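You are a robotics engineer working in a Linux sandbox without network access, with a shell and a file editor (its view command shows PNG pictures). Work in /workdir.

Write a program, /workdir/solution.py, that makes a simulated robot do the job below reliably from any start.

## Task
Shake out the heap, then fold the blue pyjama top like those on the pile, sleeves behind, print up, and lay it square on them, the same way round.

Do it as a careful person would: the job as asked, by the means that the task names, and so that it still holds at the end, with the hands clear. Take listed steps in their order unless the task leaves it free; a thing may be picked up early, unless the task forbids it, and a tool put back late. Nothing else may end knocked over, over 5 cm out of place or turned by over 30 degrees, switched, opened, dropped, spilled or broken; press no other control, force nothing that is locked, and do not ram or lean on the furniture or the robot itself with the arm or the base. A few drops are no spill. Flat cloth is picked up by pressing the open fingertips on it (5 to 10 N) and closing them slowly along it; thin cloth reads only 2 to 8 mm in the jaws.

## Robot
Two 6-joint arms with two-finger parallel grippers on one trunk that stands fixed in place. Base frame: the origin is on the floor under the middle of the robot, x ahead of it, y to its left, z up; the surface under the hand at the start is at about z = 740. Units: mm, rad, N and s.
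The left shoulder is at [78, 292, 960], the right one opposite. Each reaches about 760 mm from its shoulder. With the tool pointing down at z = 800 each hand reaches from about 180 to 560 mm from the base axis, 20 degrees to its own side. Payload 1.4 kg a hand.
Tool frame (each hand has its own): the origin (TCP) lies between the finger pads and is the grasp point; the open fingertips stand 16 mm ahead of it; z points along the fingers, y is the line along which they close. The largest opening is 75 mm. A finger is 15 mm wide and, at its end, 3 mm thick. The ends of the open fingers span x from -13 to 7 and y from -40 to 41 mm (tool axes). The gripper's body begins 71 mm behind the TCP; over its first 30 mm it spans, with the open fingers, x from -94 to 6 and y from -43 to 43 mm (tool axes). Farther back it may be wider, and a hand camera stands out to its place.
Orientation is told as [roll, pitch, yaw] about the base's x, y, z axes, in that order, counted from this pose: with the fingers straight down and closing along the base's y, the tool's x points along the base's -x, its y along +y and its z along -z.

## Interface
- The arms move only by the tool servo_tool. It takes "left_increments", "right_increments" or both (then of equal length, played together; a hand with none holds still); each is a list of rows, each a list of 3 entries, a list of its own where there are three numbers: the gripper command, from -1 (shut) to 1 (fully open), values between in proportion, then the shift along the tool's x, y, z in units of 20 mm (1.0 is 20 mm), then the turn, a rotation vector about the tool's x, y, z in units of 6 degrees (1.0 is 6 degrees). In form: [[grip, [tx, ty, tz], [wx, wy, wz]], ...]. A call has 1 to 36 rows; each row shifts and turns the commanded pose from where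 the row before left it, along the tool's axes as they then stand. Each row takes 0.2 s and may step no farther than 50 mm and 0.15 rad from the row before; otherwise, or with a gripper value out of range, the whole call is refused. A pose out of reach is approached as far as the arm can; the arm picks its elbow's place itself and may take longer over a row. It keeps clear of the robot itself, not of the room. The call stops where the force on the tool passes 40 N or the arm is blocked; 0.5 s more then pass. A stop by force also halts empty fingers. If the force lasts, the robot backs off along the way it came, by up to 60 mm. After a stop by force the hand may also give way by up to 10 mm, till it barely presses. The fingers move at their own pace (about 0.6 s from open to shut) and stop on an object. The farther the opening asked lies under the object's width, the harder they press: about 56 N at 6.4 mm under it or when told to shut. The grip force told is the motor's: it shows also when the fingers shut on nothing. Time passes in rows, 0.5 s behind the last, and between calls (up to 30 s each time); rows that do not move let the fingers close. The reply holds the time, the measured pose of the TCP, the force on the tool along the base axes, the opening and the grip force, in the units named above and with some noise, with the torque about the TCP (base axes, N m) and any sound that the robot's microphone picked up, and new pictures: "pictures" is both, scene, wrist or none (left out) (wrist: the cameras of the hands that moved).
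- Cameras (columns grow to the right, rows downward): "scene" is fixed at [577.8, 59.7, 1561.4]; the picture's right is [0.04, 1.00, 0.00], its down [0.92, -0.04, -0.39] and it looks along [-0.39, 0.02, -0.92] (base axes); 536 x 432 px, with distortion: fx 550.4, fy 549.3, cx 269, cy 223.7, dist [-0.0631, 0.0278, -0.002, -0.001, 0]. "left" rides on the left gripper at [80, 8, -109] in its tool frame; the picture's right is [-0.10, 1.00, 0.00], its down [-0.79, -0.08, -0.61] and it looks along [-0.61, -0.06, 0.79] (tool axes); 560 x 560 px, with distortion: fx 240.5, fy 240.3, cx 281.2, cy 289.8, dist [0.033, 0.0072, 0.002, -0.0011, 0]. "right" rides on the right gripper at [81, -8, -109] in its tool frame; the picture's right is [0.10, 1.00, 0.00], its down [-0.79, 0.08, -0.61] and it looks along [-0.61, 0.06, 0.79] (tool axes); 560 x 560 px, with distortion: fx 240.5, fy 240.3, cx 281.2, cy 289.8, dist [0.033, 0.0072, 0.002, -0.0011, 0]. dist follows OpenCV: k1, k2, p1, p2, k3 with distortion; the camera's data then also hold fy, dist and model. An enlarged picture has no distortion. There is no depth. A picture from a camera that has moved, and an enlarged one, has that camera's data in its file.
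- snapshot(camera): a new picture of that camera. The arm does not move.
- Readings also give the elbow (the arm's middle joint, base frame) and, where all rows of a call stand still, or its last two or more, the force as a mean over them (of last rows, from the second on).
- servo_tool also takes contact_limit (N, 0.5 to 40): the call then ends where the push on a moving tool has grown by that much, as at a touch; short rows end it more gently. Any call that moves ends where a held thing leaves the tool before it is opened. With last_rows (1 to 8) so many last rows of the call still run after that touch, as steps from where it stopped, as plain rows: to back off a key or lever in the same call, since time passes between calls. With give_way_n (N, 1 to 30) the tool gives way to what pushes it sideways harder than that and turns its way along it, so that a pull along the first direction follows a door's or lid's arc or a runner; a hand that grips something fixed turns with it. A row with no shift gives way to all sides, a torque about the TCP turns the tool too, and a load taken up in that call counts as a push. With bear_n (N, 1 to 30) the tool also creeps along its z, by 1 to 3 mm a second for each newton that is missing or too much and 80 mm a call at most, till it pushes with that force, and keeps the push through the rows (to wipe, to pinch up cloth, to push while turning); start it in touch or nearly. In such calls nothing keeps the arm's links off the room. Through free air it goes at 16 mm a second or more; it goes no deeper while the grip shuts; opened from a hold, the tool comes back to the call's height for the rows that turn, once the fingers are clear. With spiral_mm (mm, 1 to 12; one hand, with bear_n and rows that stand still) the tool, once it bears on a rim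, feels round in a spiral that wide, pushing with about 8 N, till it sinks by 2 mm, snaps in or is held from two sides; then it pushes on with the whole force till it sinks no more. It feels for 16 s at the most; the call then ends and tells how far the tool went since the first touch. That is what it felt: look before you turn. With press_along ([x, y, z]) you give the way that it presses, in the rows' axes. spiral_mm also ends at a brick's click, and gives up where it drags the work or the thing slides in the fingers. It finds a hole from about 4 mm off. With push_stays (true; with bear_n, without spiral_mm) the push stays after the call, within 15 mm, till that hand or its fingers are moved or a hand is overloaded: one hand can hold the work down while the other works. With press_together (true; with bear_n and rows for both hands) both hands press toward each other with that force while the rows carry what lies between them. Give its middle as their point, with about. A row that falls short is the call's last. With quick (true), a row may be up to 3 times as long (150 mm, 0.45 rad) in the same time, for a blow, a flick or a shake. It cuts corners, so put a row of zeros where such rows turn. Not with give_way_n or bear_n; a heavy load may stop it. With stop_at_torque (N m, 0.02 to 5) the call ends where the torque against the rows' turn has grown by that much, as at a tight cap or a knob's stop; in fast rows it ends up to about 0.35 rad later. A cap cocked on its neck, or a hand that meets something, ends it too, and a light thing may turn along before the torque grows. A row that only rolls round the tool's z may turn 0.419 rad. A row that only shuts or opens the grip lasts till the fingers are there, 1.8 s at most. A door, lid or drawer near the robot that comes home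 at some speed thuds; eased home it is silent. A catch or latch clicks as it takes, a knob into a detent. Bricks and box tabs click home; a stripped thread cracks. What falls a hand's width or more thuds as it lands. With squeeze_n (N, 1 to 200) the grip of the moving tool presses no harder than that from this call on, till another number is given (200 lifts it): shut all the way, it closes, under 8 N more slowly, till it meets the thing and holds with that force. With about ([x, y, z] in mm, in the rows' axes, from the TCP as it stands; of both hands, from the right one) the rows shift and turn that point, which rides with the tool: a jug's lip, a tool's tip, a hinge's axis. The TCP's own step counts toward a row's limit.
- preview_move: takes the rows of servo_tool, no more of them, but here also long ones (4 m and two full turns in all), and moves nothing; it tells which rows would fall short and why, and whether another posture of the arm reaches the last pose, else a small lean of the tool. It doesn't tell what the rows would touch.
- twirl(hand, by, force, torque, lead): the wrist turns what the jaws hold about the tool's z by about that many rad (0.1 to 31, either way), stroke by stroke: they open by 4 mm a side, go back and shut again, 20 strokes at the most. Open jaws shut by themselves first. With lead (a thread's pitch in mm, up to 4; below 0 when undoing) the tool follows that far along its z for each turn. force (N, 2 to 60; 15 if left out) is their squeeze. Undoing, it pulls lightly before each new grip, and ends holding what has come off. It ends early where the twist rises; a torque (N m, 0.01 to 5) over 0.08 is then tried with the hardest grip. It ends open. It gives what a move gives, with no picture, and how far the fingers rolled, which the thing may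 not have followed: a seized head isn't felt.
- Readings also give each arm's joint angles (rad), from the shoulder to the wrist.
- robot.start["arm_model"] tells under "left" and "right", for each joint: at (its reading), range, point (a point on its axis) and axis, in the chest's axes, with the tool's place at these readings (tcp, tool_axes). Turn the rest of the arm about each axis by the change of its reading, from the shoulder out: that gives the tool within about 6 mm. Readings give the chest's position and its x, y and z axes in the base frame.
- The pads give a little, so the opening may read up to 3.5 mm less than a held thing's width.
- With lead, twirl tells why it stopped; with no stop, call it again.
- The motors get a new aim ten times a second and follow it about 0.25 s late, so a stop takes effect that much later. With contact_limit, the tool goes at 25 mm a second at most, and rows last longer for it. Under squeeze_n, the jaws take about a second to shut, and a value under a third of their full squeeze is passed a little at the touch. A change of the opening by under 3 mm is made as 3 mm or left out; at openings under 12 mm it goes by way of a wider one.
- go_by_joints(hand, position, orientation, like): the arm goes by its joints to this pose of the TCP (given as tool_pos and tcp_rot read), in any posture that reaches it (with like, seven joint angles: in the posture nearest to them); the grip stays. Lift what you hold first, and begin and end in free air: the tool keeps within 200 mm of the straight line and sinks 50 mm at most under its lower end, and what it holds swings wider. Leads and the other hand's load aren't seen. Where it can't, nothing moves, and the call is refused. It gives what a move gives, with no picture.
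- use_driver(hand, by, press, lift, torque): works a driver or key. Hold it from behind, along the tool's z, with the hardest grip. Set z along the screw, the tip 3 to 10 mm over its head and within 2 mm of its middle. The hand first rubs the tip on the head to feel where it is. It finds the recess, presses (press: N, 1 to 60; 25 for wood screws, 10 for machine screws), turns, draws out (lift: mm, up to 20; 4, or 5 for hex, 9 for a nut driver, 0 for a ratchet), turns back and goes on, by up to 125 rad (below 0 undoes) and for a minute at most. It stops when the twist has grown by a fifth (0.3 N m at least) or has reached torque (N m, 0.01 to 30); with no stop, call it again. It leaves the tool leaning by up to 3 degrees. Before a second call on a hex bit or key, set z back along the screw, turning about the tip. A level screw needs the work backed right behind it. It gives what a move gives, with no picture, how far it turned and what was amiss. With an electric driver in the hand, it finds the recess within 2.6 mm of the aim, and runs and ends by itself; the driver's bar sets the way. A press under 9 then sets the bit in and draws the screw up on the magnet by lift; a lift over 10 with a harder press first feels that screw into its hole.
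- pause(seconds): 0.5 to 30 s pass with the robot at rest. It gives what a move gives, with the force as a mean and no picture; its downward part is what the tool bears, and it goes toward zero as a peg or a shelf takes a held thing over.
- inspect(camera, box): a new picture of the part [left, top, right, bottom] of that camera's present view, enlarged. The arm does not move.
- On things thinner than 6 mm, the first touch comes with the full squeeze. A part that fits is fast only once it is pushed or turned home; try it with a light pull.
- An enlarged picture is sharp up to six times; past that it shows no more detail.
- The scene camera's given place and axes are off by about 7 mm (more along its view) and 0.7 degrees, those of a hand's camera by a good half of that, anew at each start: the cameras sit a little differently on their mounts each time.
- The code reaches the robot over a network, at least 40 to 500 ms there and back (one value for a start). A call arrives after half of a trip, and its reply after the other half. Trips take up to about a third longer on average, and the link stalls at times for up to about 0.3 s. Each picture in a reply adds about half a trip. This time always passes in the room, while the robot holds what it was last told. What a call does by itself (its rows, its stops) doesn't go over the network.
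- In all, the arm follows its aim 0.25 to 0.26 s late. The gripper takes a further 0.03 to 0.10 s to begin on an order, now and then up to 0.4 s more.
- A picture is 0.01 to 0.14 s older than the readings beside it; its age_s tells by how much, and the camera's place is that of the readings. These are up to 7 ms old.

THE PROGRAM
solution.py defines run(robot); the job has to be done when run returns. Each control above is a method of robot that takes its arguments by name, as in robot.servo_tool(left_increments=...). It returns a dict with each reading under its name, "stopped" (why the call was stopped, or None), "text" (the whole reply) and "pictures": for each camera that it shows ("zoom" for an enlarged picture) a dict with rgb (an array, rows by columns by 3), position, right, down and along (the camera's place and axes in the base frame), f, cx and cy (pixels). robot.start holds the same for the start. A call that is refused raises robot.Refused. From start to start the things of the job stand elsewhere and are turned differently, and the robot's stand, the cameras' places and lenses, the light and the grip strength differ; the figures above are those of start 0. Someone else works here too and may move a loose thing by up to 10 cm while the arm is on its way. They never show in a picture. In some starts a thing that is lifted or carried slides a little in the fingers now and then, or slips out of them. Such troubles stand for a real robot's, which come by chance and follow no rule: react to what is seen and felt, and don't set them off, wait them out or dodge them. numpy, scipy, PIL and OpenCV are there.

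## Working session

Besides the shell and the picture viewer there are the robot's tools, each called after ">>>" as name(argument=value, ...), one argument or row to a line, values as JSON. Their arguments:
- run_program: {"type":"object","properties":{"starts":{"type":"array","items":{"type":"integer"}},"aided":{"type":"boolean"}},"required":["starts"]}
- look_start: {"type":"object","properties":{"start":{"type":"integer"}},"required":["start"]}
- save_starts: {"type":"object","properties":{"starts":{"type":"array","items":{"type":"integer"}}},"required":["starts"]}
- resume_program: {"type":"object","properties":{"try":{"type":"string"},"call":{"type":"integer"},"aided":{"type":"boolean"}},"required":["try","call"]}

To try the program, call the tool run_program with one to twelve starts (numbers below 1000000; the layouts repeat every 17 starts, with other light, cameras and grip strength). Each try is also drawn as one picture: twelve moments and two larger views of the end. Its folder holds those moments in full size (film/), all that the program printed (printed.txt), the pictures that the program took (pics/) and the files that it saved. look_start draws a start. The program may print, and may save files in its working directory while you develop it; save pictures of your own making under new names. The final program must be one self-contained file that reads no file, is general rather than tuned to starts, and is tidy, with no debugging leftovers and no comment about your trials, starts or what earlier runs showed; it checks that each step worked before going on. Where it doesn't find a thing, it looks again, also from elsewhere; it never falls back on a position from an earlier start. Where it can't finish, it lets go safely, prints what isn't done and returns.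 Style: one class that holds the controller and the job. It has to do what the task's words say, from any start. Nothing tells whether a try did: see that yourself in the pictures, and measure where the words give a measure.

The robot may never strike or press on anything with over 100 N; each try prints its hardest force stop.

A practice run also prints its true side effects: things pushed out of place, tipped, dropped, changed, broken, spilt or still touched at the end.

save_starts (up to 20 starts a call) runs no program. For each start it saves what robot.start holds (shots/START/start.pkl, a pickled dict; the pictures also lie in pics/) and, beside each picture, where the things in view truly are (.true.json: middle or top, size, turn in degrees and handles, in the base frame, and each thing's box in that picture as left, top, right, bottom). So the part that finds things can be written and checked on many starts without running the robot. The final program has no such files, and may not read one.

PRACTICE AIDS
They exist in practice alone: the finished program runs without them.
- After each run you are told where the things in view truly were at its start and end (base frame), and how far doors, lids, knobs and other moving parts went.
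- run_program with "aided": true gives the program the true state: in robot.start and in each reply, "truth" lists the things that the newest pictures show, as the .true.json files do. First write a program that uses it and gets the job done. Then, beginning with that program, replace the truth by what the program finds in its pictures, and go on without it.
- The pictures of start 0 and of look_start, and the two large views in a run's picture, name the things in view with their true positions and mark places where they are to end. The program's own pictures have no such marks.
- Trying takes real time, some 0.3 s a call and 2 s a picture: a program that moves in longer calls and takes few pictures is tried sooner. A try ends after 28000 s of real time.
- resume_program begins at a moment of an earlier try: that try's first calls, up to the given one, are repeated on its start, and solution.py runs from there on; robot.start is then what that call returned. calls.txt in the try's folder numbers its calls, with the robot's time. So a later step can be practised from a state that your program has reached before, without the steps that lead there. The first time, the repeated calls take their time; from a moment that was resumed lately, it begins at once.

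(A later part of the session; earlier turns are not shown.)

```bash
cd /workdir && cat dev/c_eye.py dev/d_map.py dev/e_hand.py
```

```text
    # --------------------------------------------------------------- cameras

    def view_of(self, camera, picture):
        """A picture with its lens and, for a hand's camera, the joints and the camera's seat on the tool."""
        left, _, right = np.linalg.svd(np.array([picture["right"], picture["down"], picture["along"]], float).T)
        view = dict(camera=camera, rgb=self.balanced(camera, picture["rgb"]), position=np.array(picture["position"], float),
                    rotation=left @ right, dist=np.array(picture.get("dist", np.zeros(5)), float),
                    lens=np.array([[picture["f"], 0, picture["cx"]],
                                   [0, picture.get("fy", picture["f"]), picture["cy"]], [0, 0, 1]], float))
        if camera in HANDS:
            position, rotation = self.read_pose(camera)
            view["joints"] = joints_for(camera, (position, rotation))
            view["seat"] = rotation.T @ (view["position"] - position), rotation.T @ view["rotation"]
        view["lines"] = self.find_lines(view)
        return view

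    def balanced(self, camera, rgb):
        """The picture with the pale surroundings of that camera's first picture as grey of value 1."""
        rgb = rgb.astype(np.float32)
        if camera not in self.white:
            value = rgb.mean(axis=2)
            self.white[camera] = np.median(rgb[value > np.percentile(value, 75)], axis=0)
        return rgb / self.white[camera]

    @staticmethod
    def rays(view, pixels):
        """Unit rays through pixels, in the camera's axes."""
        flat = cv2.undistortPoints(np.asarray(pixels, float).reshape(-1, 1, 2), view["lens"], view["dist"])
        rays = np.c_[flat.reshape(-1, 2), np.ones(len(flat))]
        return rays / np.linalg.norm(rays, axis=1)[:, None]

    @staticmethod
    def project(view, points):
        """Pixels at which points appear; far outside the picture for points that the lens doesn't cover."""
        local = (points - view["position"]) @ view["rotation"]
        depth = np.maximum(local[..., 2], 1e-3)
        x, y = local[..., 0] / depth, local[..., 1] / depth
        covered = x * x + y * y < 3.5
        x, y = np.where(covered, x, 2.0), np.where(covered, y, 2.0)
        k1, k2, p1, p2, k3 = view["dist"]
        r2 = x * x + y * y
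        gain = 1 + r2 * (k1 + r2 * (k2 + r2 * k3))
        u = view["lens"][0, 0] * (x * gain + 2 * p1 * x * y + p2 * (r2 + 2 * x * x)) + view["lens"][0, 2]
        v = view["lens"][1, 1] * (y * gain + p1 * (r2 + 2 * y * y) + 2 * p2 * x * y) + view["lens"][1, 2]
        return np.where(covered, u, -99).astype(np.float32), np.where(covered, v, -99).astype(np.float32)

    def find_lines(self, view):
        """Straight edges of the room: the rays to their two ends and their lengths in pixels."""
        rgb = cv2.GaussianBlur(view["rgb"], (0, 0), 0.8)
        grey = rgb.mean(axis=2)
        white = np.percentile(grey, 99)
        stretched = np.clip((grey / white - 0.25) * 340, 0, 255).astype(np.uint8)
        found = cv2.createLineSegmentDetector(0, 0.8, 0.6, 0.6).detect(stretched)[0]
        ends = np.zeros((0, 2, 2)) if found is None else found.reshape(-1, 2, 2)
        other = (rgb.max(axis=2) < 0.3 * white) | (rgb[..., 2] > 1.3 * rgb[..., 0])
        other = cv2.dilate(other.astype(np.uint8), np.ones((9, 9)))
        along = ends[:, :1] + (ends[:, 1:] - ends[:, :1]) * np.linspace(0, 1, 7)[:, None]
        on_other = ndimage.map_coordinates(other, [along[..., 1], along[..., 0]], order=0, mode="nearest")
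        length = np.linalg.norm(ends[:, 0] - ends[:, 1], axis=1)
        keep = (length > 18) & (on_other.mean(axis=1) < 0.5)
        if not keep.any():
            return np.zeros((0, 3)), np.zeros((0, 3)), np.zeros(0)
        return self.rays(view, ends[keep, 0]), self.rays(view, ends[keep, 1]), length[keep]

    @staticmethod
    def line_planes(view):
        """Normals of the planes through the camera and each line, and how far (rad) each may be off."""
        first, second, length = view["lines"]
        normals = np.cross(first, second)
        return normals / np.linalg.norm(normals, axis=1)[:, None], 0.002 + 0.35 / length

    def line_score(self, view, rotations, blur):
        """How well the lines run along the room's axes under each camera-to-room rotation."""
        normals, error = self.line_planes(view)
        off = np.abs(np.einsum("mij,nj->mni", rotations, normals)).min(axis=2)
        return (np.sqrt(view["lines"][2]) * np.exp(-0.5 * (off / np.hypot(error, blur)) ** 2)).sum(axis=1)

    def align(self, view, guess, leeway, blurs):
        """Refines a camera-to-room rotation on the lines; gives it with its information matrix."""
        normals, error = self.line_planes(view)
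        rotation = guess
        for blur in blurs:
            turned = normals @ rotation.T
            axis = np.abs(turned).argmin(axis=1)
            off, spread = turned[np.arange(len(turned)), axis], np.hypot(error, blur)
            weight = 1 / spread ** 2 / (1 + (off / spread / 2) ** 2) ** 2
            slope = np.cross(turned, np.eye(3)[axis])
            information = slope.T @ (slope * weight[:, None]) + np.eye(3) / leeway ** 2
            pull = slope.T @ (weight * off) + to_rotvec(rotation @ guess.T) / leeway ** 2
            rotation = from_rotvec(-np.linalg.solve(information, pull)) @ rotation
        return rotation, information

    def camera_pose(self, view, wrist_error, mount_error):
        position, rotation = pose_for(view["camera"], view["joints"] + wrist_error)
        seat = view["seat"][0] + self.seat_error[view["camera"]]
        return position + rotation @ seat, rotation @ from_rotvec(mount_error) @ view["seat"][1]

    def seat_camera(self, hand, views):
        """Finds where a camera truly sits on its hand from where the open fingertips show in its views."""
        views = [view for view in views if view["camera"] == hand]
        grey = np.max([cv2.GaussianBlur(view["rgb"].mean(axis=2), (0, 0), 0.6) for view in views], axis=0)
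        seat, rotation = views[0]["seat"]
        on_tool = dict(views[0], position=seat, rotation=from_rotvec(self.mount_error[hand]) @ rotation)
        tips = []
        for side in (-1, 1):
            grid = Frame((0, side * OPEN_TIP[1]), 0, (-35, 30), (-18, 18), 0.25)
            patch = cv2.remap(grey, *self.project(on_tool, grid.points(OPEN_TIP[2])), cv2.INTER_LINEAR)
            finger = grid.cells(patch <= (np.percentile(patch, 3) + np.percentile(patch, 80)) / 2)
            tips.append(at_height(grid.xy(*finger[finger[:, 0] > finger[:, 0].max() - 2].mean(axis=0)), OPEN_TIP[2]))
        scale = 2 * OPEN_TIP[1] / np.linalg.norm(tips[1] - tips[0])
        error = OPEN_TIP * (1, 0, 1) - scale * (np.mean(tips, axis=0) - seat) - seat
        if np.linalg.norm(error) < 20:
            self.seat_error[hand] = error

    def calibrate(self, views):
        """Finds the room's yaw and the offsets of the wrist joints from the room's straight lines."""
        views = [view for view in views if view["camera"] in HANDS and len(view["lines"][2]) > 10]
        span = np.radians(np.arange(-7.5, 7.6, 1.5))
        leans = from_rotvec(np.stack(np.meshgrid(span, span, [0.0]), -1).reshape(-1, 3))
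        yaws = np.arange(-45, 45, 1.5)
        tries = np.array([turn(2, -yaw) for yaw in yaws])[:, None] @ leans
        scores = [self.line_score(view, tries.reshape(-1, 3, 3) @ view["rotation"], 0.012).reshape(len(yaws), -1)
                  for view in views]
        yaw = yaws[np.argmax(ndimage.gaussian_filter1d(sum(score.max(axis=1) for score in scores), 1, mode="wrap"))]
        tries = (np.array([turn(2, -yaw - step) for step in np.arange(-6, 6.1, 1.5)])[:, None] @ leans).reshape(-1, 3, 3)
        measured = []
        for view in views:
            guesses = tries @ view["rotation"]
            best = np.argsort(-self.line_score(view, guesses, 0.012))[:6]
            fits = [self.align(view, guess, 0.07, (0.02, 0.012, 0.008, 0.004, 0.002, 0, 0)) for guess in guesses[best]]
            rotation, information = max(fits, key=lambda fit: self.line_score(view, fit[0][None], 0.002)[0])
            spread = np.linalg.inv(information) + np.eye(3) * np.radians(0.25) ** 2
            measured.append((view, rotation, np.linalg.cholesky(np.linalg.inv(spread)).T))

        def unpack(values, hand):
            own = values[1 + 6 * HANDS.index(hand):][:6]
            return np.r_[0, 0, 0, own[:3]], own[3:]

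        def misfit(values):
            parts = [values[1:] / np.radians([3, 3, 3, 0.4, 0.4, 0.4] * 2)]
            for view, rotation, weight in measured:
                modelled = turn(2, -values[0]) @ self.camera_pose(view, *unpack(values, view["camera"]))[1]
                off = weight @ to_rotvec(rotation @ modelled.T)
                parts.append(off / (1 + off @ off / 9) ** 0.4)
            return np.concatenate(parts)

        fit = least_squares(misfit, np.r_[yaw, np.zeros(12)], x_scale=np.r_[1, np.full(12, 0.02)])
        self.room_yaw = fit.x[0]
        for hand in HANDS:
            self.wrist_error[hand], self.mount_error[hand] = unpack(fit.x, hand)
            self.seat_camera(hand, views)

    def locate(self, view):
        """Gives a view its true place and axes."""
        to_room = turn(2, -self.room_yaw)
        if view["camera"] in HANDS:
            hand = view["camera"]
            _, rotation = self.camera_pose(view, self.wrist_error[hand], self.mount_error[hand])
            refined = to_room.T @ self.align(view, to_room @ rotation, 0.007, (0.015, 0.008, 0.004, 0.002, 0))[0]
            sag = to_rotvec(refined @ rotation.T)[:2] @ unit(np.degrees(view["joints"][0]) + 90)
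            wrist_error = self.wrist_error[hand] + [0, 0, 0, sag, 0, 0]
            view["position"] = self.camera_pose(view, wrist_error, self.mount_error[hand])[0]
            view["rotation"] = refined
        return view
    @staticmethod
    def colours(view):
        """Masks of a picture, by name: the blue top, the pile, its top garment, the print's moon and the robot's parts."""
        def filled(mask):
            return ndimage.binary_fill_holes(cv2.morphologyEx(mask.astype(np.uint8), cv2.MORPH_CLOSE, np.ones((3, 3))))

        if "masks" not in view:
            rgb = cv2.GaussianBlur(view["rgb"], (0, 0), 0.7)
            red, green, blue = rgb.transpose(2, 0, 1)
            ground = (blue > 1.45 * red + 0.015) & (blue > 1.15 * green)
            coloured = rgb.max(axis=2) > 1.5 * rgb.min(axis=2) + 0.03
            top, moon = filled(ground), (red > 1.4 * blue + 0.02) & (green > 0.75 * red) & (green < red)
            dark = ~top & ~coloured & (rgb.max(axis=2) < 0.4)
            dark = cv2.dilate(cv2.morphologyEx(dark.astype(np.uint8), cv2.MORPH_OPEN, np.ones((4, 4))), np.ones((7, 7))) > 0
            enclosed = cv2.morphologyEx((ground | dark).astype(np.uint8), cv2.MORPH_CLOSE, np.ones((21, 21))) > 0
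            view["masks"] = dict(top=top, pile=filled(coloured | ground), upper=filled(red > 1.9 * blue + 0.02) & ~top, moon=moon,
                                 print=moon | enclosed & (red > 0.75 * blue) & ~dark, clear=~dark)
        return view["masks"]

    def on_grid(self, view, grid, z, *names):
        """Which cells of a grid at height z a view shows, and which of them lie in the named masks."""
        masks, (u, v) = self.colours(view), self.project(view, grid.points(z))
        return [cv2.remap(masks["clear"].astype(np.uint8), u, v, cv2.INTER_NEAREST) > 0] + [
            cv2.remap(masks[name].astype(np.float32), u, v, cv2.INTER_LINEAR, borderMode=cv2.BORDER_REPLICATE) > 0.5
            for name in names]

    def outline_shift(self, view, outline, point, spread):
        """How far an outline lies off near a point in a close view, and how well it then fits."""
        grid, mask, z, _ = outline
        patch = Frame(point, 0, *[(-2 * spread, 2 * spread)] * 2, 1.0)
        seen, blue = self.on_grid(view, patch, z, "top")
        wider = Frame(point, 0, *[(-2 * spread - 24, 2 * spread + 24)] * 2, 1.0)
        cells = (grid.st(wider.points(z)) - (grid.s[0], grid.t[0])) / grid.cell
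        known = ndimage.map_coordinates(mask.astype(np.float32), cells.transpose(2, 0, 1), order=1)
        weight = seen * np.exp(-np.add.outer(patch.s ** 2, patch.t ** 2) / (2 * spread ** 2))
        if weight.sum() < 300:
            return np.zeros(2), 1.0
        match = cv2.matchTemplate(2 * known - 1, (weight * (2 * blue - 1) / weight.sum()).astype(np.float32), cv2.TM_CCORR)
        shifts = np.stack(np.meshgrid(*[np.arange(24, -25, -1.0)] * 2, indexing="ij"), axis=-1)
        best = np.unravel_index(np.argmax(match - 3.3e-3 / spread * (shifts ** 2).sum(axis=2)), match.shape)
        return shifts[best], float(match[best])

    def patches(self, views, grid, heights, name):
        """The patches of a grid that lie in a mask at each height and in each view that shows them, largest first."""
        inside, outside = np.zeros(grid.shape, bool), np.zeros(grid.shape, bool)
        for view, z in itertools.product(views, heights):
            seen, within = self.on_grid(view, grid, z, name)
            inside |= seen & within
            outside |= seen & ~within
        labels = ndimage.label(ndimage.binary_opening(inside & ~outside))[0]
        order = np.argsort(-np.bincount(labels.ravel())[1:])[:6]
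        return [ndimage.binary_fill_holes(labels == index + 1) for index in order]

    def silhouette(self, views, grid, z):
        """The cells of a grid at height z that the blue top covers."""
        return (self.patches(views, grid, [z], "top") + [np.zeros(grid.shape, bool)])[0]

    def match(self, view, name, heights, pattern, guess, shift, twist):
        """How well a pattern fits a mask at all of some heights near a guessed frame, and the frame where it fits best."""
        half = len(pattern) // 2
        grid = guess.grid(*[(-shift - 2 * half, shift + 2 * half + 1)] * 2)
        seen, inside = np.all([self.on_grid(view, grid, z, name) for z in heights], axis=0)
        picture = cv2.GaussianBlur((seen * (2.0 * inside - 1)).astype(np.float32), (0, 0), 0.8)
        turned = (cv2.warpAffine(pattern, cv2.getRotationMatrix2D((half, half), angle, 1), pattern.shape)
                  for angle in range(-twist, twist + 1, 2))
        fits = np.array([cv2.matchTemplate(picture, weights, cv2.TM_CCORR) for weights in turned])
        peak = np.maximum(fits - fits.max() + 0.06, 0)
        labels = ndimage.label(peak)[0]
        angle, s, t = ndimage.center_of_mass(peak * (labels == labels.flat[fits.argmax()]))
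        return fits.max(), guess.moved(grid.cell * s - shift, grid.cell * t - shift, 2 * angle - twist)

    def print_frame(self, view, guess, z, shift=120, twist=30):
        """The garment's frame near a guess, from its print at height z, or None if the view doesn't show enough of it."""
        score, frame = self.match(view, "print", [z], print_pattern(), guess.moved(*MOON), shift, twist)
        return frame.moved(*-MOON) if score > 0.2 else None

    def pictures_from(self, poses):
        self.travel(poses, pictures="wrist")
        return [self.locate(self.view_of(hand, self.reply["pictures"][hand])) for hand in poses]

    def look(self, centre, back=260.0, height=1110.0):
        """The views of both hands' cameras from where they overlook a place."""
        radii = {hand: np.clip(np.linalg.norm(centre - ARM_BASE[hand][:2]) - back, 200, 420) for hand in HANDS}
        return self.pictures_from({hand: radial_pose(hand, radii[hand], azimuth(hand, centre), height, 27) for hand in HANDS})

    def look_down(self, centre, hand="right", height=1120.0):
        """The view of one hand's camera from as nearly above a place as its arm gets."""
        radius, outward = np.linalg.norm(centre - ARM_BASE[hand][:2]), azimuth(hand, centre)
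        for back in range(20, 600, 20):
            rotation = attitude(outward, np.degrees(np.arctan2(back, height - PILE_Z)) - 14)
            pose = at_height(centre - back * unit(outward), height) - rotation @ CAMERA, rotation
            if back > radius - 250 or self.strains({hand: pose})[0].max() < 4:
                return self.pictures_from({hand: pose})[0]
        raise Unfinished("a place is too far away to be seen")


    # ---------------------------------------------------------------- grasps

    def grasps_at(self, points, closing, twist=15.0, reversal=0.0):
        """Poses with level fingertips at points that close about along a bearing, or None.

        reversal is what it costs a hand to point its y axis against the bearing.
        """
        choices = []
        for hand, point in points.items():
            outward = azimuth(hand, point)
            off = wrap(closing - 90 - outward, 180)
            offs = [off] + ([off - np.sign(off) * 180] if abs(off) > 55 else [])
            choices.append([(attitude(outward + off, 5), attitude(outward + off / 2, 20)) for off in offs])
        options = [self.arranged(points, *({hand: own[part] for hand, own in zip(points, choice)} for part in (0, 1)),
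                                 twist=twist, level=0.04, rises=(0, 50))
                   for choice in itertools.product(*choices)]
        cost, poses = min(options, key=lambda option: option[0] + reversal * sum(
            rotation[:2, 1] @ unit(closing) < 0 for _, rotation in option[1].values()))
        return poses if np.isfinite(cost) else None

    def ways_through(self, stations, turned=0.0, heading=None, twist=15.0):
        """Poses through stations ({hand: fingertip point}, tilt) for hands that turn their load by so many degrees.

        The fingers lean toward the heading, or away from the arm's base.
        """
        last = {hand: self.aim(hand)[1] for hand in stations[0][0]}
        closings = {hand: bearing(rotation[:, 1]) + turned for hand, rotation in last.items()}
        ways = {hand: [] for hand in last}
        for points, tilt in stations:
            toward = {hand: azimuth(hand, point) if heading is None else heading for hand, point in points.items()}
            wishes = {hand: attitude(toward[hand], tilt, closings[hand] - 90 - toward[hand]) for hand in points}
            for hand, pose in self.fitted(points, wishes, last, twist).items():
                ways[hand].append(pose)
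                last[hand] = pose[1]
        return ways

    def close_view(self, hand):
        view = self.view_of(hand, self.reply["pictures"][hand])
        view["position"], view["rotation"] = self.camera_pose(view, self.wrist_error[hand], self.mount_error[hand])
        return view

    def corrections(self, grasps, outline, spread, by_print):
        """From hands above their grasps: by how much each has to shift to meet the outline as planned.

        Along the bearing by_print, each goes by where its own camera saw the print.
        """
        shifts = {}
        for hand in grasps:
            view, point = self.close_view(hand), tips_of(grasps[hand])
            shift, match = self.outline_shift(view, outline, point, spread)
            if match < 0.55:
                raise Setback("the top no longer lies as it was seen")
            slant = (point - view["position"])[:2] / (view["position"][2] - point[2])
            shifts[hand] = shift - slant * (slant @ shift) / (slant @ slant + 0.5) if match > 0.8 else np.zeros(2)
            if by_print is not None:
                shifts[hand] += unit(by_print) * (unit(by_print) @ (self.print_offsets.get(hand, 0) - shifts[hand]))
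            self.note("shift", hand, shift, shifts[hand], round(match, 2))
        return shifts

    def press_and_close(self, grasps, opening, force):
        """Lowers the open fingertips on cloth, presses, and closes them along it."""
        if not self.move({hand: (position + at_height(-16 * rotation[:2, 2], 22), rotation)
                          for hand, (position, rotation) in grasps.items()}, step=30, settle=2):
            return
        paths = {}
        for hand in grasps:
            position, rotation = self.aim(hand)
            aim = position + at_height(0.7 * np.clip(position - self.pose(hand)[0], -12, 12), -22)
            paths[hand] = [(aim - UP * sink, rotation, opening) for sink in (-4, 6, 12, 12)]
        if not self.play(paths):
            return
        for hand in grasps:
            position, rotation = self.aim(hand)
            give = np.sum((position - ARM_BASE[hand])[:2] ** 2) / ARM_STIFFNESS
            aim = at_height(position, self.pose(hand)[0][2] - np.clip(force * give, 9, 30))
            paths[hand] = [(aim, rotation, opening * share) for share in (1, 1, 0)]
        self.play(paths)

    def pinch(self, grasps, outline, opening, hover=70.0, force=7.0, spread=22, by_print=None):
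        """Pinches up cloth with each hand, after a close look at it; a hand that misses tries again, wider and harder."""
        if grasps is None:
            raise Setback("the top cannot be reached as it lies")
        missing = grasps
        for attempt in range(3):
            for hand in missing:
                self.opening[hand] = opening + 8 * attempt
            if self.travel({hand: raised(pose, hover) for hand, pose in missing.items()}, pictures="wrist"):
                if attempt == 0:
                    shifts = self.corrections(grasps, outline, spread, by_print)
                    missing = grasps = {hand: (pose[0] + at_height(shifts[hand], 0), pose[1]) for hand, pose in grasps.items()}
                self.press_and_close(missing, opening + 8 * attempt, force + 1.5 * attempt)
            missing = {hand: pose for hand, pose in missing.items() if not self.holds(hand)}
            if not missing:
                return grasps
            self.note("missed", list(missing))
            self.jaws(missing, opening)
        raise Setback("a pinch finds no cloth")

    def carry(self, ways, **options):
        """Moves hands that hold cloth, and checks that they still do."""
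        done = self.move(ways, **options)
        if not all(self.holds(hand) for hand in ways):
            raise Setback("the cloth slipped out of a hand")
        if not done:
            raise Setback("an arm was stopped")

    def hands_apart(self):
        return np.linalg.norm(np.subtract(*(tips_of(self.pose(hand)) for hand in HANDS))[:2])

    def let_go(self, hands=HANDS, opening=26.0, rise=70.0):
        self.jaws(hands, opening)
        self.move(self.ways_through([({hand: tips_of(self.aim(hand)) + UP * rise for hand in hands}, 10)], twist=40))

    def shake(self, stroke, times):
        aims = {hand: self.aim(hand) for hand in HANDS}
        self.play({hand: [(position - UP * share * stroke, rotation, 0.0) for share in [1, 0] * times]
                   for hand, (position, rotation) in aims.items()}, quick=True)

    @staticmethod
    def abreast(frame, stations, width, floor=TABLE_Z):
        """Stations of both hands side by side, from (s, height over the floor, tilt) in a frame."""
        return [({hand: at_height(frame.xy(s, side * width / 2), floor + height) for hand, side in zip(HANDS, (1, -1))}, tilt)
                for s, height, tilt in stations]

    def pair(self, frame, stations, width, toe_in, spins=(0, 0)):
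        """Poses of both hands abreast that lean along a frame's heading, turned toward each other by toe_in."""
        return {hand: [self.eased(hand, on_tips(points[hand], attitude(frame.heading - side * toe_in, tilt, spin)))
                       for points, tilt in self.abreast(frame, stations, width)]
                for hand, side, spin in zip(HANDS, (1, -1), spins)}
```

```bash
cd /workdir && cat dev/f_room.py dev/g_pile.py
```

```text
    # ------------------------------------------------------------------ room

    def survey(self):
        """Calibrates the cameras, and finds the heap, the pile and the table; gives the heap's outline."""
        views = [self.view_of(hand, self.reply["pictures"][hand]) for hand in HANDS]
        for left, right in SURVEY:
            self.travel({"left": radial_pose("left", *left), "right": radial_pose("right", *right)}, pictures="wrist")
            views += [self.view_of(hand, self.reply["pictures"][hand]) for hand in HANDS]
        self.calibrate(views)
        views = [self.locate(view) for view in views]
        self.home = self.pile = self.see_pile(Frame(next(self.search(views, "upper", PILE_Z, ["right"])), 0))
        outline = self.find_top(views[2:])
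        self.find_table(views, np.array([self.home.origin, self.cells_of(outline).mean(axis=0)]))
        return outline

    def search(self, views, name, z, hands):
        """Gives the middles of a mask's patches within reach of hands: first those in views, then looking round."""
        grid = Frame((0, 0), 0, (-400, 900), (-1150, 1000), 5.0)
        near = np.any([np.linalg.norm(grid.points(z) - ARM_BASE[hand], axis=2) < 850 for hand in hands], axis=0)
        for left, right in ((0, -95), (45, -50), (-30, 0), (None, None)):
            for patch in self.patches(views, grid, [z], name):
                if 6000 < patch.sum() * grid.cell ** 2 < 160000 and near[patch].mean() > 0.7:
                    yield grid.cells(patch).mean(axis=0)
            if left is not None:
                views = self.pictures_from({"left": radial_pose("left", 240, left, 1130, 18),
                                            "right": radial_pose("right", 240, right, 1130, 12)})
        raise Unfinished("the %s is not to be seen" % ("blue top" if name == "top" else "pile"))

    def find_top(self, views, z=TABLE_Z + 4):
        """The outline of the blue top; looks again until the views show all of it."""
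        for back in (260, 340, 180):
            grid = Frame(next(self.search(views, "top", z, HANDS)), 0)
            mask = self.silhouette(views, grid, z)
            seen = np.any([self.on_grid(view, grid, z)[0] for view in views], axis=0)
            if mask.any() and seen[ndimage.binary_dilation(mask, iterations=3)].mean() > 0.995:
                break
            views = self.look(grid.origin, back)
        return Outline(grid, mask, z, views)

    @staticmethod
    def cells_of(outline):
        return outline.grid.xy(*outline.grid.cells(outline.mask).T)

    def pile_in(self, view, frame, covered):
        """The pile's frame (toward the collars) near a guessed one, or None if a view doesn't show enough of it."""
        name, heights, half = (("pile", (TABLE_Z + 10, PILE_Z + 18), (110, 92)) if covered else
                               ("upper", (PILE_Z - 12, PILE_Z - 2), (104, 85)))
        for shift, twist in ((120, 44 if covered else 90), (20, 16)):
            score, frame = self.match(view, name, heights, box_pattern(half), frame, shift, twist)
        grid = frame.grid((-100, 100), (-80, 80))
        moon = grid.cells(self.on_grid(view, grid, heights[1], "moon")[1])
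        self.note("pile score", round(float(score), 2), len(moon))
        if score < 0.55 or len(moon) < 100:
            return None
        frame = frame.moved(0, 0, 180 * (moon[:, 0].mean() > 0))
        return Frame(frame.origin, wrap(frame.heading))

    def see_pile(self, guess, covered=False, hand="right"):
        """The pile's frame, seen from above; looks again, and then round the table, if it isn't near a guess."""
        view = self.look_down(guess.origin, hand)
        others = self.search([view], "top" if covered else "upper", PILE_Z, [hand])
        while not (found := self.pile_in(view, guess, covered)):
            guess = Frame(next(others), guess.heading)
            view = self.look_down(guess.origin, hand)
        return found

    def find_table(self, views, things):
        """Finds the table's edges as the nearest sharp lines along the room's axes beyond things that lie on it."""
        ends = []
        for view in views:
            rays = np.stack(view["lines"][:2], axis=1) @ view["rotation"].T
            rays = rays[(rays[..., 2] < -0.2).all(axis=1) & (view["lines"][2] > 30)]
            points = view["position"] - rays / rays[..., 2:] * (view["position"][2] - TABLE_Z)
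            shares = np.linspace(0.1, 0.9, 9)[:, None]
            u, v = self.project(view, points[:, :1] * shares + points[:, 1:] * (1 - shares))
            step = cv2.morphologyEx(cv2.GaussianBlur(view["rgb"].mean(axis=2), (0, 0), 1), cv2.MORPH_GRADIENT, np.ones((5, 5)))
            ends.append(points[np.median(ndimage.map_coordinates(step, [v, u], order=1), axis=1) > 0.05, :, :2])
        ends = np.concatenate(ends)
        ends = ends[np.linalg.norm(ends[:, :, None] - things, axis=3).max(axis=1).min(axis=1) > 260]
        self.table = []
        for heading in self.room_yaw + np.arange(4) * 90:
            outward, along = Frame((0, 0), heading).st(ends).transpose(2, 1, 0)
            inside = Frame((0, 0), heading).st(things)
            keep = (np.ptp(outward, axis=0) < 0.05 * np.ptp(along, axis=0)) & (outward[0] > inside[:, 0].max() + 90)
            lengths = np.ptp(np.clip(along, inside[:, 1].min() - 130, inside[:, 1].max() + 130), axis=0)[keep]
            offsets = outward.mean(axis=0)[keep]
            edges = offsets[(np.abs(offsets[:, None] - offsets) < 12) @ lengths > 250]
            self.table.append((unit(heading), np.median(edges[edges < edges.min() + 20]) if len(edges) else inside[:, 0].max() + 150))

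    def on_table(self, xy):
        """How far points lie inside the table's edges."""
        return np.min([edge - xy @ outward for outward, edge in self.table], axis=0)

    def off_walls(self, xy):
        """How far points lie from the table's edges that face away from the robot; a wall may stand there."""
        return np.min([edge - xy @ outward for outward, edge in self.table if edge > 0], axis=0)

    @staticmethod
    def off_pile(xy, origin, heading):
        """How far points lie outside a pile at a place."""
        along, across = ((np.abs(((xy - origin) * unit(heading + turned)).sum(axis=-1))) for turned in (0, 90))
        return np.maximum(along - PILE_HALF[0], across - PILE_HALF[1])

    def places(self, usual, cloth, reaches, avoid=None):
        """Places near the usual one (x, y, heading) for a step, best first: costs, origins, headings and cloth points.

        The cloth points (s, t) are to lie on the table and off the pile to avoid. reaches gives, for each hand, points
        (s, t) with the farthest they may be from its base and the nearest they may be to the platform.
        """
        x, y, twist = np.mgrid[-150:211:15, -390:391:15, -30:31:5].reshape(3, -1)
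        origins = np.c_[x, y] + usual[:2]
        headings = usual[2] + twist + np.mean([azimuth(hand, origins) - azimuth(hand, usual[:2]) for hand in HANDS], axis=0)

        def placed(points):
            points = np.array(points, float)[:, None]
            return origins + points[..., :1] * unit(headings) + points[..., 1:2] * unit(headings + 90)

        cloth = placed(cloth)
        excess = [(10 - self.on_table(cloth)) / 15]
        if avoid:
            excess.append((40 - self.off_pile(cloth, avoid.origin, avoid.heading)) / 10)
        for hand, points in reaches.items():
            farthest, nearest = np.array(points).T[2:, :, None]
            excess += [(np.linalg.norm(placed(points) - ARM_BASE[hand][:2], axis=2) - farthest) / 8,
                       (nearest - off_platform(placed(points))) / 6]
        costs = (np.hypot(x, y) / 100) ** 2 + (twist / 12) ** 2 + (np.maximum(np.concatenate(excess), 0) ** 2).sum(axis=0)
        best = np.arange(0, len(costs), 13) + costs.reshape(-1, 13).argmin(axis=1)
        best = best[np.argsort(costs[best])[:400]]
        return costs[best], origins[best], headings[best], cloth[:, best]

    def plan_layout(self):
        """Chooses where the top is spread, where it is folded in half, and where the pile takes it."""
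        def both_sides(points):
            return [(s, side * t) for s, t in points for side in (1, -1)]

        reaches = {hand: [(s - 500, side * t, farthest, nearest) for s, t, farthest, nearest in
                          [(660, 250, 720, 0), (345, 250, 650, 45), (620, 135, 640, 0), (715, 135, 750, 0), (312, 135, 650, 45)]]
                   for hand, side in zip(HANDS, (1, -1))}
        _, origins, headings, _ = self.places((500, -10, 0), both_sides([(-190, 155), (-110, 215), (70, 200), (200, 55)]),
                                              reaches, self.home)
        self.spread_at = Frame(origins[0], headings[0]).moved(-500, 0)
        start = HALF_LAY[0][0] - 114
        reaches = {"left": [(-104, 140, 640, 45), (start, 140, 740, 0), (-92, -94, 610, 80)],
                   "right": [(-104, -140, 640, 60), (start, -140, 740, 0), (58, -94, 610, 80)]}
        cloth = both_sides([(-114, 160), (-50, 190), (10, 200), (60, 160), (90, 110), (114, 55), (114, 0), (-114, 80)])
        costs, origins, headings, cloth = self.places((530, 126, -55), cloth, reaches, self.home)
        reaches = {"left": [(-80, -90, 650, 75), (-80, 103, 740, 0)], "right": [(75, -90, 640, 75), (0, 0, 570, 110)]}
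        pile_costs, piles, pile_headings, _ = self.places((480, -210, -60), both_sides([PILE_HALF, -PILE_HALF]), reaches)
        pile_costs = pile_costs + 0.7 * self.push_costs((480, -210, -60))(np.c_[piles, pile_headings][None])[0]
        clear = self.off_pile(cloth[:, :, None], piles, pile_headings).min(axis=0)
        costs = costs[:, None] + pile_costs + (np.maximum(45 - clear, 0) / 6) ** 2
        half, pile = np.unravel_index(costs.argmin(), costs.shape)
        self.halve_at = Frame(origins[half], headings[half]).moved(-114, 0)
        self.pile_at = Frame(piles[pile], pile_headings[pile])

    # ------------------------------------------------------------------ pile

    def draw_pile(self, pile, goal):
        """Presses the right hand's open fingertips on the pile and slides it round the arm's base toward a frame."""
        base = ARM_BASE["right"][:2]
        first, last = pile.origin - base, goal.origin - base
        swing = wrap(bearing(last) - bearing(first))
        grip = pile.st(pile.origin - np.clip(np.linalg.norm(first) - 520, 0, 85) * unit(bearing(first)))
        twist = swing + np.clip(wrap(goal.heading - pile.heading - swing), -125, 125) * (0.6 if np.linalg.norm(first) > 650 else 1)
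        # The pile turns along only while it slides, so a short way goes by a detour.
        way, detour = [], np.clip(40 + 1.5 * abs(twist) - np.linalg.norm(last - first) / 2, 0, 70)
        for share in np.linspace(0, 1, int(np.linalg.norm(last - first) / 70 + abs(twist) / 40 + detour / 30) + 2):
            radius = np.linalg.norm(first) * (1 - share) + np.linalg.norm(last) * share
            radius += (max(radius - detour, 370) - radius) * np.sin(np.pi * share)
            frame = Frame(base + radius * unit(bearing(first) + swing * share), pile.heading + twist * share)
            heading = bearing(first) + (swing - twist) * (0.1 if np.linalg.norm(first) > 650 else 0.3) + twist * share
            cost, poses = self.arranged({"right": at_height(frame.xy(*grip), PILE_Z)}, {"right": attitude(heading, 0)},
                                        {"right": way[-1][1] if way else attitude(heading, 20)}, twist=3, level=0.02)
            if np.isinf(cost):
                break
            way.append(poses["right"])
        if len(way) < 2:
            raise Unfinished("the pile is out of reach")
        self.opening["right"] = 75.0
        if not self.travel({"right": raised(way[0], 50)}):
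            return
        self.move({"right": raised(way[0], 5)}, step=25, settle=1)
        lag = np.clip(self.pose("right")[0][2] - way[0][0][2] - 5, -8, 8)
        self.move({"right": raised(way[0], -36 - lag)}, step=15, settle=1)
        start, sunk = self.pose("right")[0], self.aim("right")[0][2] - way[0][0][2]
        if self.move({"right": [raised(pose, sunk) for pose in way[1:]]}, step=22, settle=1):
            short = (way[-1][0] - way[0][0]) - (self.pose("right")[0] - start)
            self.move({"right": (self.aim("right")[0] + at_height(short, 0), way[-1][1])}, step=22, settle=1)
        position, rotation = self.pose("right")
        self.move({"right": [(at_height(position, self.aim("right")[0][2]), rotation), (position + UP * 70, rotation)]}, step=30)

    def fetch_pile(self):
        """Slides the pile to where both hands reach it."""
        self.park("left")
        self.home = self.pile = self.see_pile(self.pile)
        for leeway in (1.0, 1.0, 1.0, 1.3, 1.6):
            self.draw_pile(self.pile, self.pile_at)
            self.pile = self.see_pile(self.pile_at)
            off, turned = self.pile_at.offset_of(self.pile)
            if off < 40 * leeway and turned < 20 * leeway:
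                return
        raise Unfinished("the pile does not come within reach of both hands")

    def pushes(self, states, kinds):
        """For piles (x, y, heading) and pushes on a side (offsets along it, slants, lengths): the piles after them,
        the fingertips' first and last places, the mean bearings into the side, and what they cost each hand.
        """
        side, offset, slant, length = (part.ravel() for part in np.meshgrid(np.arange(4), *kinds))
        normal = states[0, 2] + 90 * side
        depth, half = PILE_HALF[side % 2] + 2, PILE_HALF[1 - side % 2]
        along, turned = offset * half, np.zeros(len(side))
        first = states[:, None, :2] - depth[:, None] * unit(normal) + along[:, None] * unit(normal + 90)
        last = first + length[:, None] * unit(normal + slant)
        # The pile swings out ahead of the fingertips against the table's friction, and they slip a little along its side.
        for _ in range(12):
            inward, sideways = unit(slant - turned).T * length / 12
            swing = -(along * inward + depth * sideways * PUSH_GRIP) / (PILE_GYRATION ** 2 + along ** 2 + depth ** 2 * PUSH_GRIP)
            along, turned = along + (1 - PUSH_GRIP) * (sideways + swing * depth), turned + np.degrees(swing)
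        middle = last + depth[:, None] * unit(normal + turned) - along[:, None] * unit(normal + turned + 90)
        fits = (np.abs(slant - turned) < 36) & (np.abs(turned) < 42) & (np.abs(along) < 0.8 * half)
        fits = fits & (self.on_table(middle) > np.minimum(75, self.on_table(states[:, None, :2]) + 1))
        fits = {hand: fits.copy() for hand in HANDS}
        for hand, point in itertools.product(HANDS, (first - 40 * unit(normal), last)):
            radial = point - ARM_BASE[hand][:2]
            radius = np.linalg.norm(radial, axis=2)
            outward = (radial * unit(normal)).sum(axis=2) / radius
            fits[hand] &= (radius < np.minimum(588 + 135 * outward, 650)) & (radius > 220 + 30 * outward)
            fits[hand] &= (off_platform(point - 30 * unit(normal)) > 12) & (self.on_table(point) > 10)
            for back in (0, 120):
                fits[hand] &= self.off_walls(point - back * unit(normal) + 45 * radial / radius[..., None]) > 55
        efforts = {hand: np.where(fits[hand], PUSH_EFFORT[hand], np.float32("inf")) for hand in HANDS}
        return np.dstack([middle, states[:, 2:] + turned]), first, last, normal + turned / 2, efforts

    def misplacement(self, states):
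        """How bad it is to leave piles (x, y, heading) as they lie, in pushes."""
        off = np.linalg.norm(states[..., :2] - self.home.origin, axis=-1)
        return np.minimum((off / 12) ** 2 + (wrap(states[..., 2] - self.home.heading) / 8) ** 2, 60)

    def push_costs(self, near):
        """A function that tells for piles (x, y, heading) near one about how many pushes it takes to bring them home."""
        home = np.array([*self.home.origin, self.home.heading])
        here = np.array([*near[:2], home[2] + wrap(near[2] - home[2])])
        cell, border = np.array([20.0, 20.0, 7.5]), np.array([8, 8, 5])
        low = np.floor(np.minimum(here - home, 0) / cell) - border
        shape = (np.ceil(np.maximum(here - home, 0) / cell) + border - low + 1).astype(int)
        states = home + (np.moveaxis(np.indices(shape), 0, -1) + low) * cell

        def indices(states):
            return np.moveaxis(np.dstack([states[..., :2] - home[:2], wrap(states[..., 2] - home[2])]) / cell - low, -1, 0)

        targets = []
        for layer in states.transpose(2, 0, 1, 3):
            outcomes, *_, efforts = self.pushes(layer.reshape(-1, 3), ([-0.65, -0.35, 0, 0.35, 0.65], [-18, 0, 18], [40, 90, 160]))
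            cells = np.ravel_multi_index(indices(outcomes).round().astype(int), shape, mode="clip").astype(np.int32)
            targets.append((cells, np.minimum(*efforts.values())))
        staying = costs = self.misplacement(states)
        for _ in range(12):
            likely = ndimage.gaussian_filter(costs, (0.55, 0.55, 0.75), mode="constant", cval=60.0)
            moving = np.stack([(effort + likely.ravel()[cells]).min(axis=1) for cells, effort in targets], axis=1)
            costs = np.minimum(staying, moving.reshape(shape))
        return lambda states: np.minimum(self.misplacement(states) + 0.5,
                                         ndimage.map_coordinates(likely, indices(states), order=1, cval=60.0))

    def push_way(self, hand, first, last, normal):
        """Poses for a push with the shut fingers, whose front stands nearly upright, or None."""
        poses, count = [], int(np.linalg.norm(last - first) / 32) + 2
        spin = azimuth(hand, first) - normal
        for point in [first - 40 * unit(normal), first - 20 * unit(normal), *np.linspace(first, last, count)]:
            wish = attitude(normal, PUSH_LEAN + (FINGER_SLANTS @ unit(spin)).max(), spin)
            cost, found = self.arranged({hand: at_height(point, PUSH_Z)}, {hand: wish},
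                                        {hand: poses[-1][1] if poses else wish}, twist=30, lean=8, rises=(0,) if poses else (0, 90))
            pose = found[hand]
            edges = np.c_[np.tan(np.radians(FINGER_SLANTS)), np.ones(4)] @ pose[1].T
            centres = spheres(hand, pose, joints_for(hand, pose))[:, :2]
            if (np.isinf(cost) or (edges[:, :2] @ unit(normal) / edges[:, 2]).max() > 0.06
                    or (self.off_walls(centres) - SPHERE_RADIUS).min() < -12):
                return None
            poses.append(pose)
            spin = bearing(pose[1][:, 1]) - 90 - normal
        return poses

    def push_pile(self, hand, way):
        """Moves the shut fingertips along a way just over the table, each joint led by what its friction holds back."""
        if hand == "left":
            self.park("right")
        self.opening[hand] = 0.0
        above = raised(way[0], 90)
        done = self.travel({hand: above})
        lead, lag, before, heights = np.zeros(6), np.zeros(3), joints_for(hand, above), []
        for pose in [raised(way[0], 8)] + way[1:] + way[-1:]:
            joints = joints_for(hand, pose)
            lead = np.clip(lead + 6 * (joints - before), -JOINT_LAG, JOINT_LAG)
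            position, rotation = pose_for(hand, joints + lead - JOINT_SAG)
            done = done and self.play(self.rows_through({hand: [(position - lag, rotation)]}, PUSH_STEP))
            off = self.pose(hand)[0] - pose[0]
            lag, before = np.clip(lag + off * (0.4, 0.4, 0.7 if off[2] < 0 else PUSH_GAIN), -14, (14, 14, 8)), joints
            heights.append(round(off[2]))
        self.note("heights", heights)
        self.last_push = [tips_of(way[0]), tips_of(way[2]), tips_of(way[-1]), tips_of(self.pose(hand)), way[-1][1]]
        position, rotation = self.pose(hand)
        self.move({hand: [(position + (way[0][0] - way[2][0]) * 0.6 + UP * rise, rotation) for rise in (15, 100)]}, step=30)
        self.opening[hand] = 75.0
        if hand == "left":
            self.park("left")

    def next_push(self, pile, futile):
        """The best push for the pile, as a hand, its way and the frame that it leads to; None if none is worth it.

        futile lists the places where pushes began that led nowhere.
        """
        state = np.array([[*pile.origin, pile.heading]])
        staying = self.misplacement(state)[0]
        outcomes, firsts, lasts, normals, efforts = self.pushes(
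            state, (np.linspace(-0.65, 0.65, 11), np.linspace(-20, 20, 9), [20, 30] * int(staying < 15) + [40, 60, 90, 125, 160]))
        fresh = np.all([np.linalg.norm(firsts[0] - point, axis=1) > 45 for point in futile], axis=0)
        values, choices = np.where(fresh, self.pushes_home(outcomes)[0], np.inf), []
        for hand in HANDS:
            own = values + efforts[hand][0]
            best = own.reshape(44, -1).argmin(axis=1) + np.arange(0, len(own), len(own) // 44)
            choices += [(own[index], hand, index) for index in best if own[index] < staying]
        for _, hand, index in sorted(choices):
            if way := self.push_way(hand, firsts[0, index], lasts[0, index], normals[index]):
                return hand, way, Frame(outcomes[0, index], outcomes[0, index, 2])
        return None

    def return_pile(self, covered):
        """Pushes the pile back to where it lay."""
        self.park("left")
        self.pushes_home = self.push_costs([*self.pile.origin, self.pile.heading])
        # A top that overhangs the pile makes it seem shifted, by as much wherever it lies.
        seen, futile = self.see_pile(self.pile, covered), []
        seeming = np.clip([*seen.st(self.pile.origin), wrap(self.pile.heading - seen.heading)], (-20, -20, -5), (20, 20, 5))
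        self.pile = seen.moved(*seeming)
        for _ in range(20):
            self.note("pile at", self.pile.origin, round(self.pile.heading), "off", self.home.st(self.pile.origin), round(wrap(self.pile.heading - self.home.heading)))
            push = self.next_push(self.pile, futile)
            if push is None:
                break
            hand, way, expected = push
            self.note("push to", hand, expected.origin, round(expected.heading))
            self.push_pile(hand, way)
            before, self.pile = self.pile, self.see_pile(expected, covered).moved(*seeming)
            futile = futile + [tips_of(way[2])[:2]] if np.dot(before.offset_of(self.pile), (1, 2)) < 12 else []
        off, turned = self.home.offset_of(self.pile)
        if off > 40 or turned > 24:
            raise Unfinished("the pile is %d mm and %d degrees from where it lay" % (off, turned))
```

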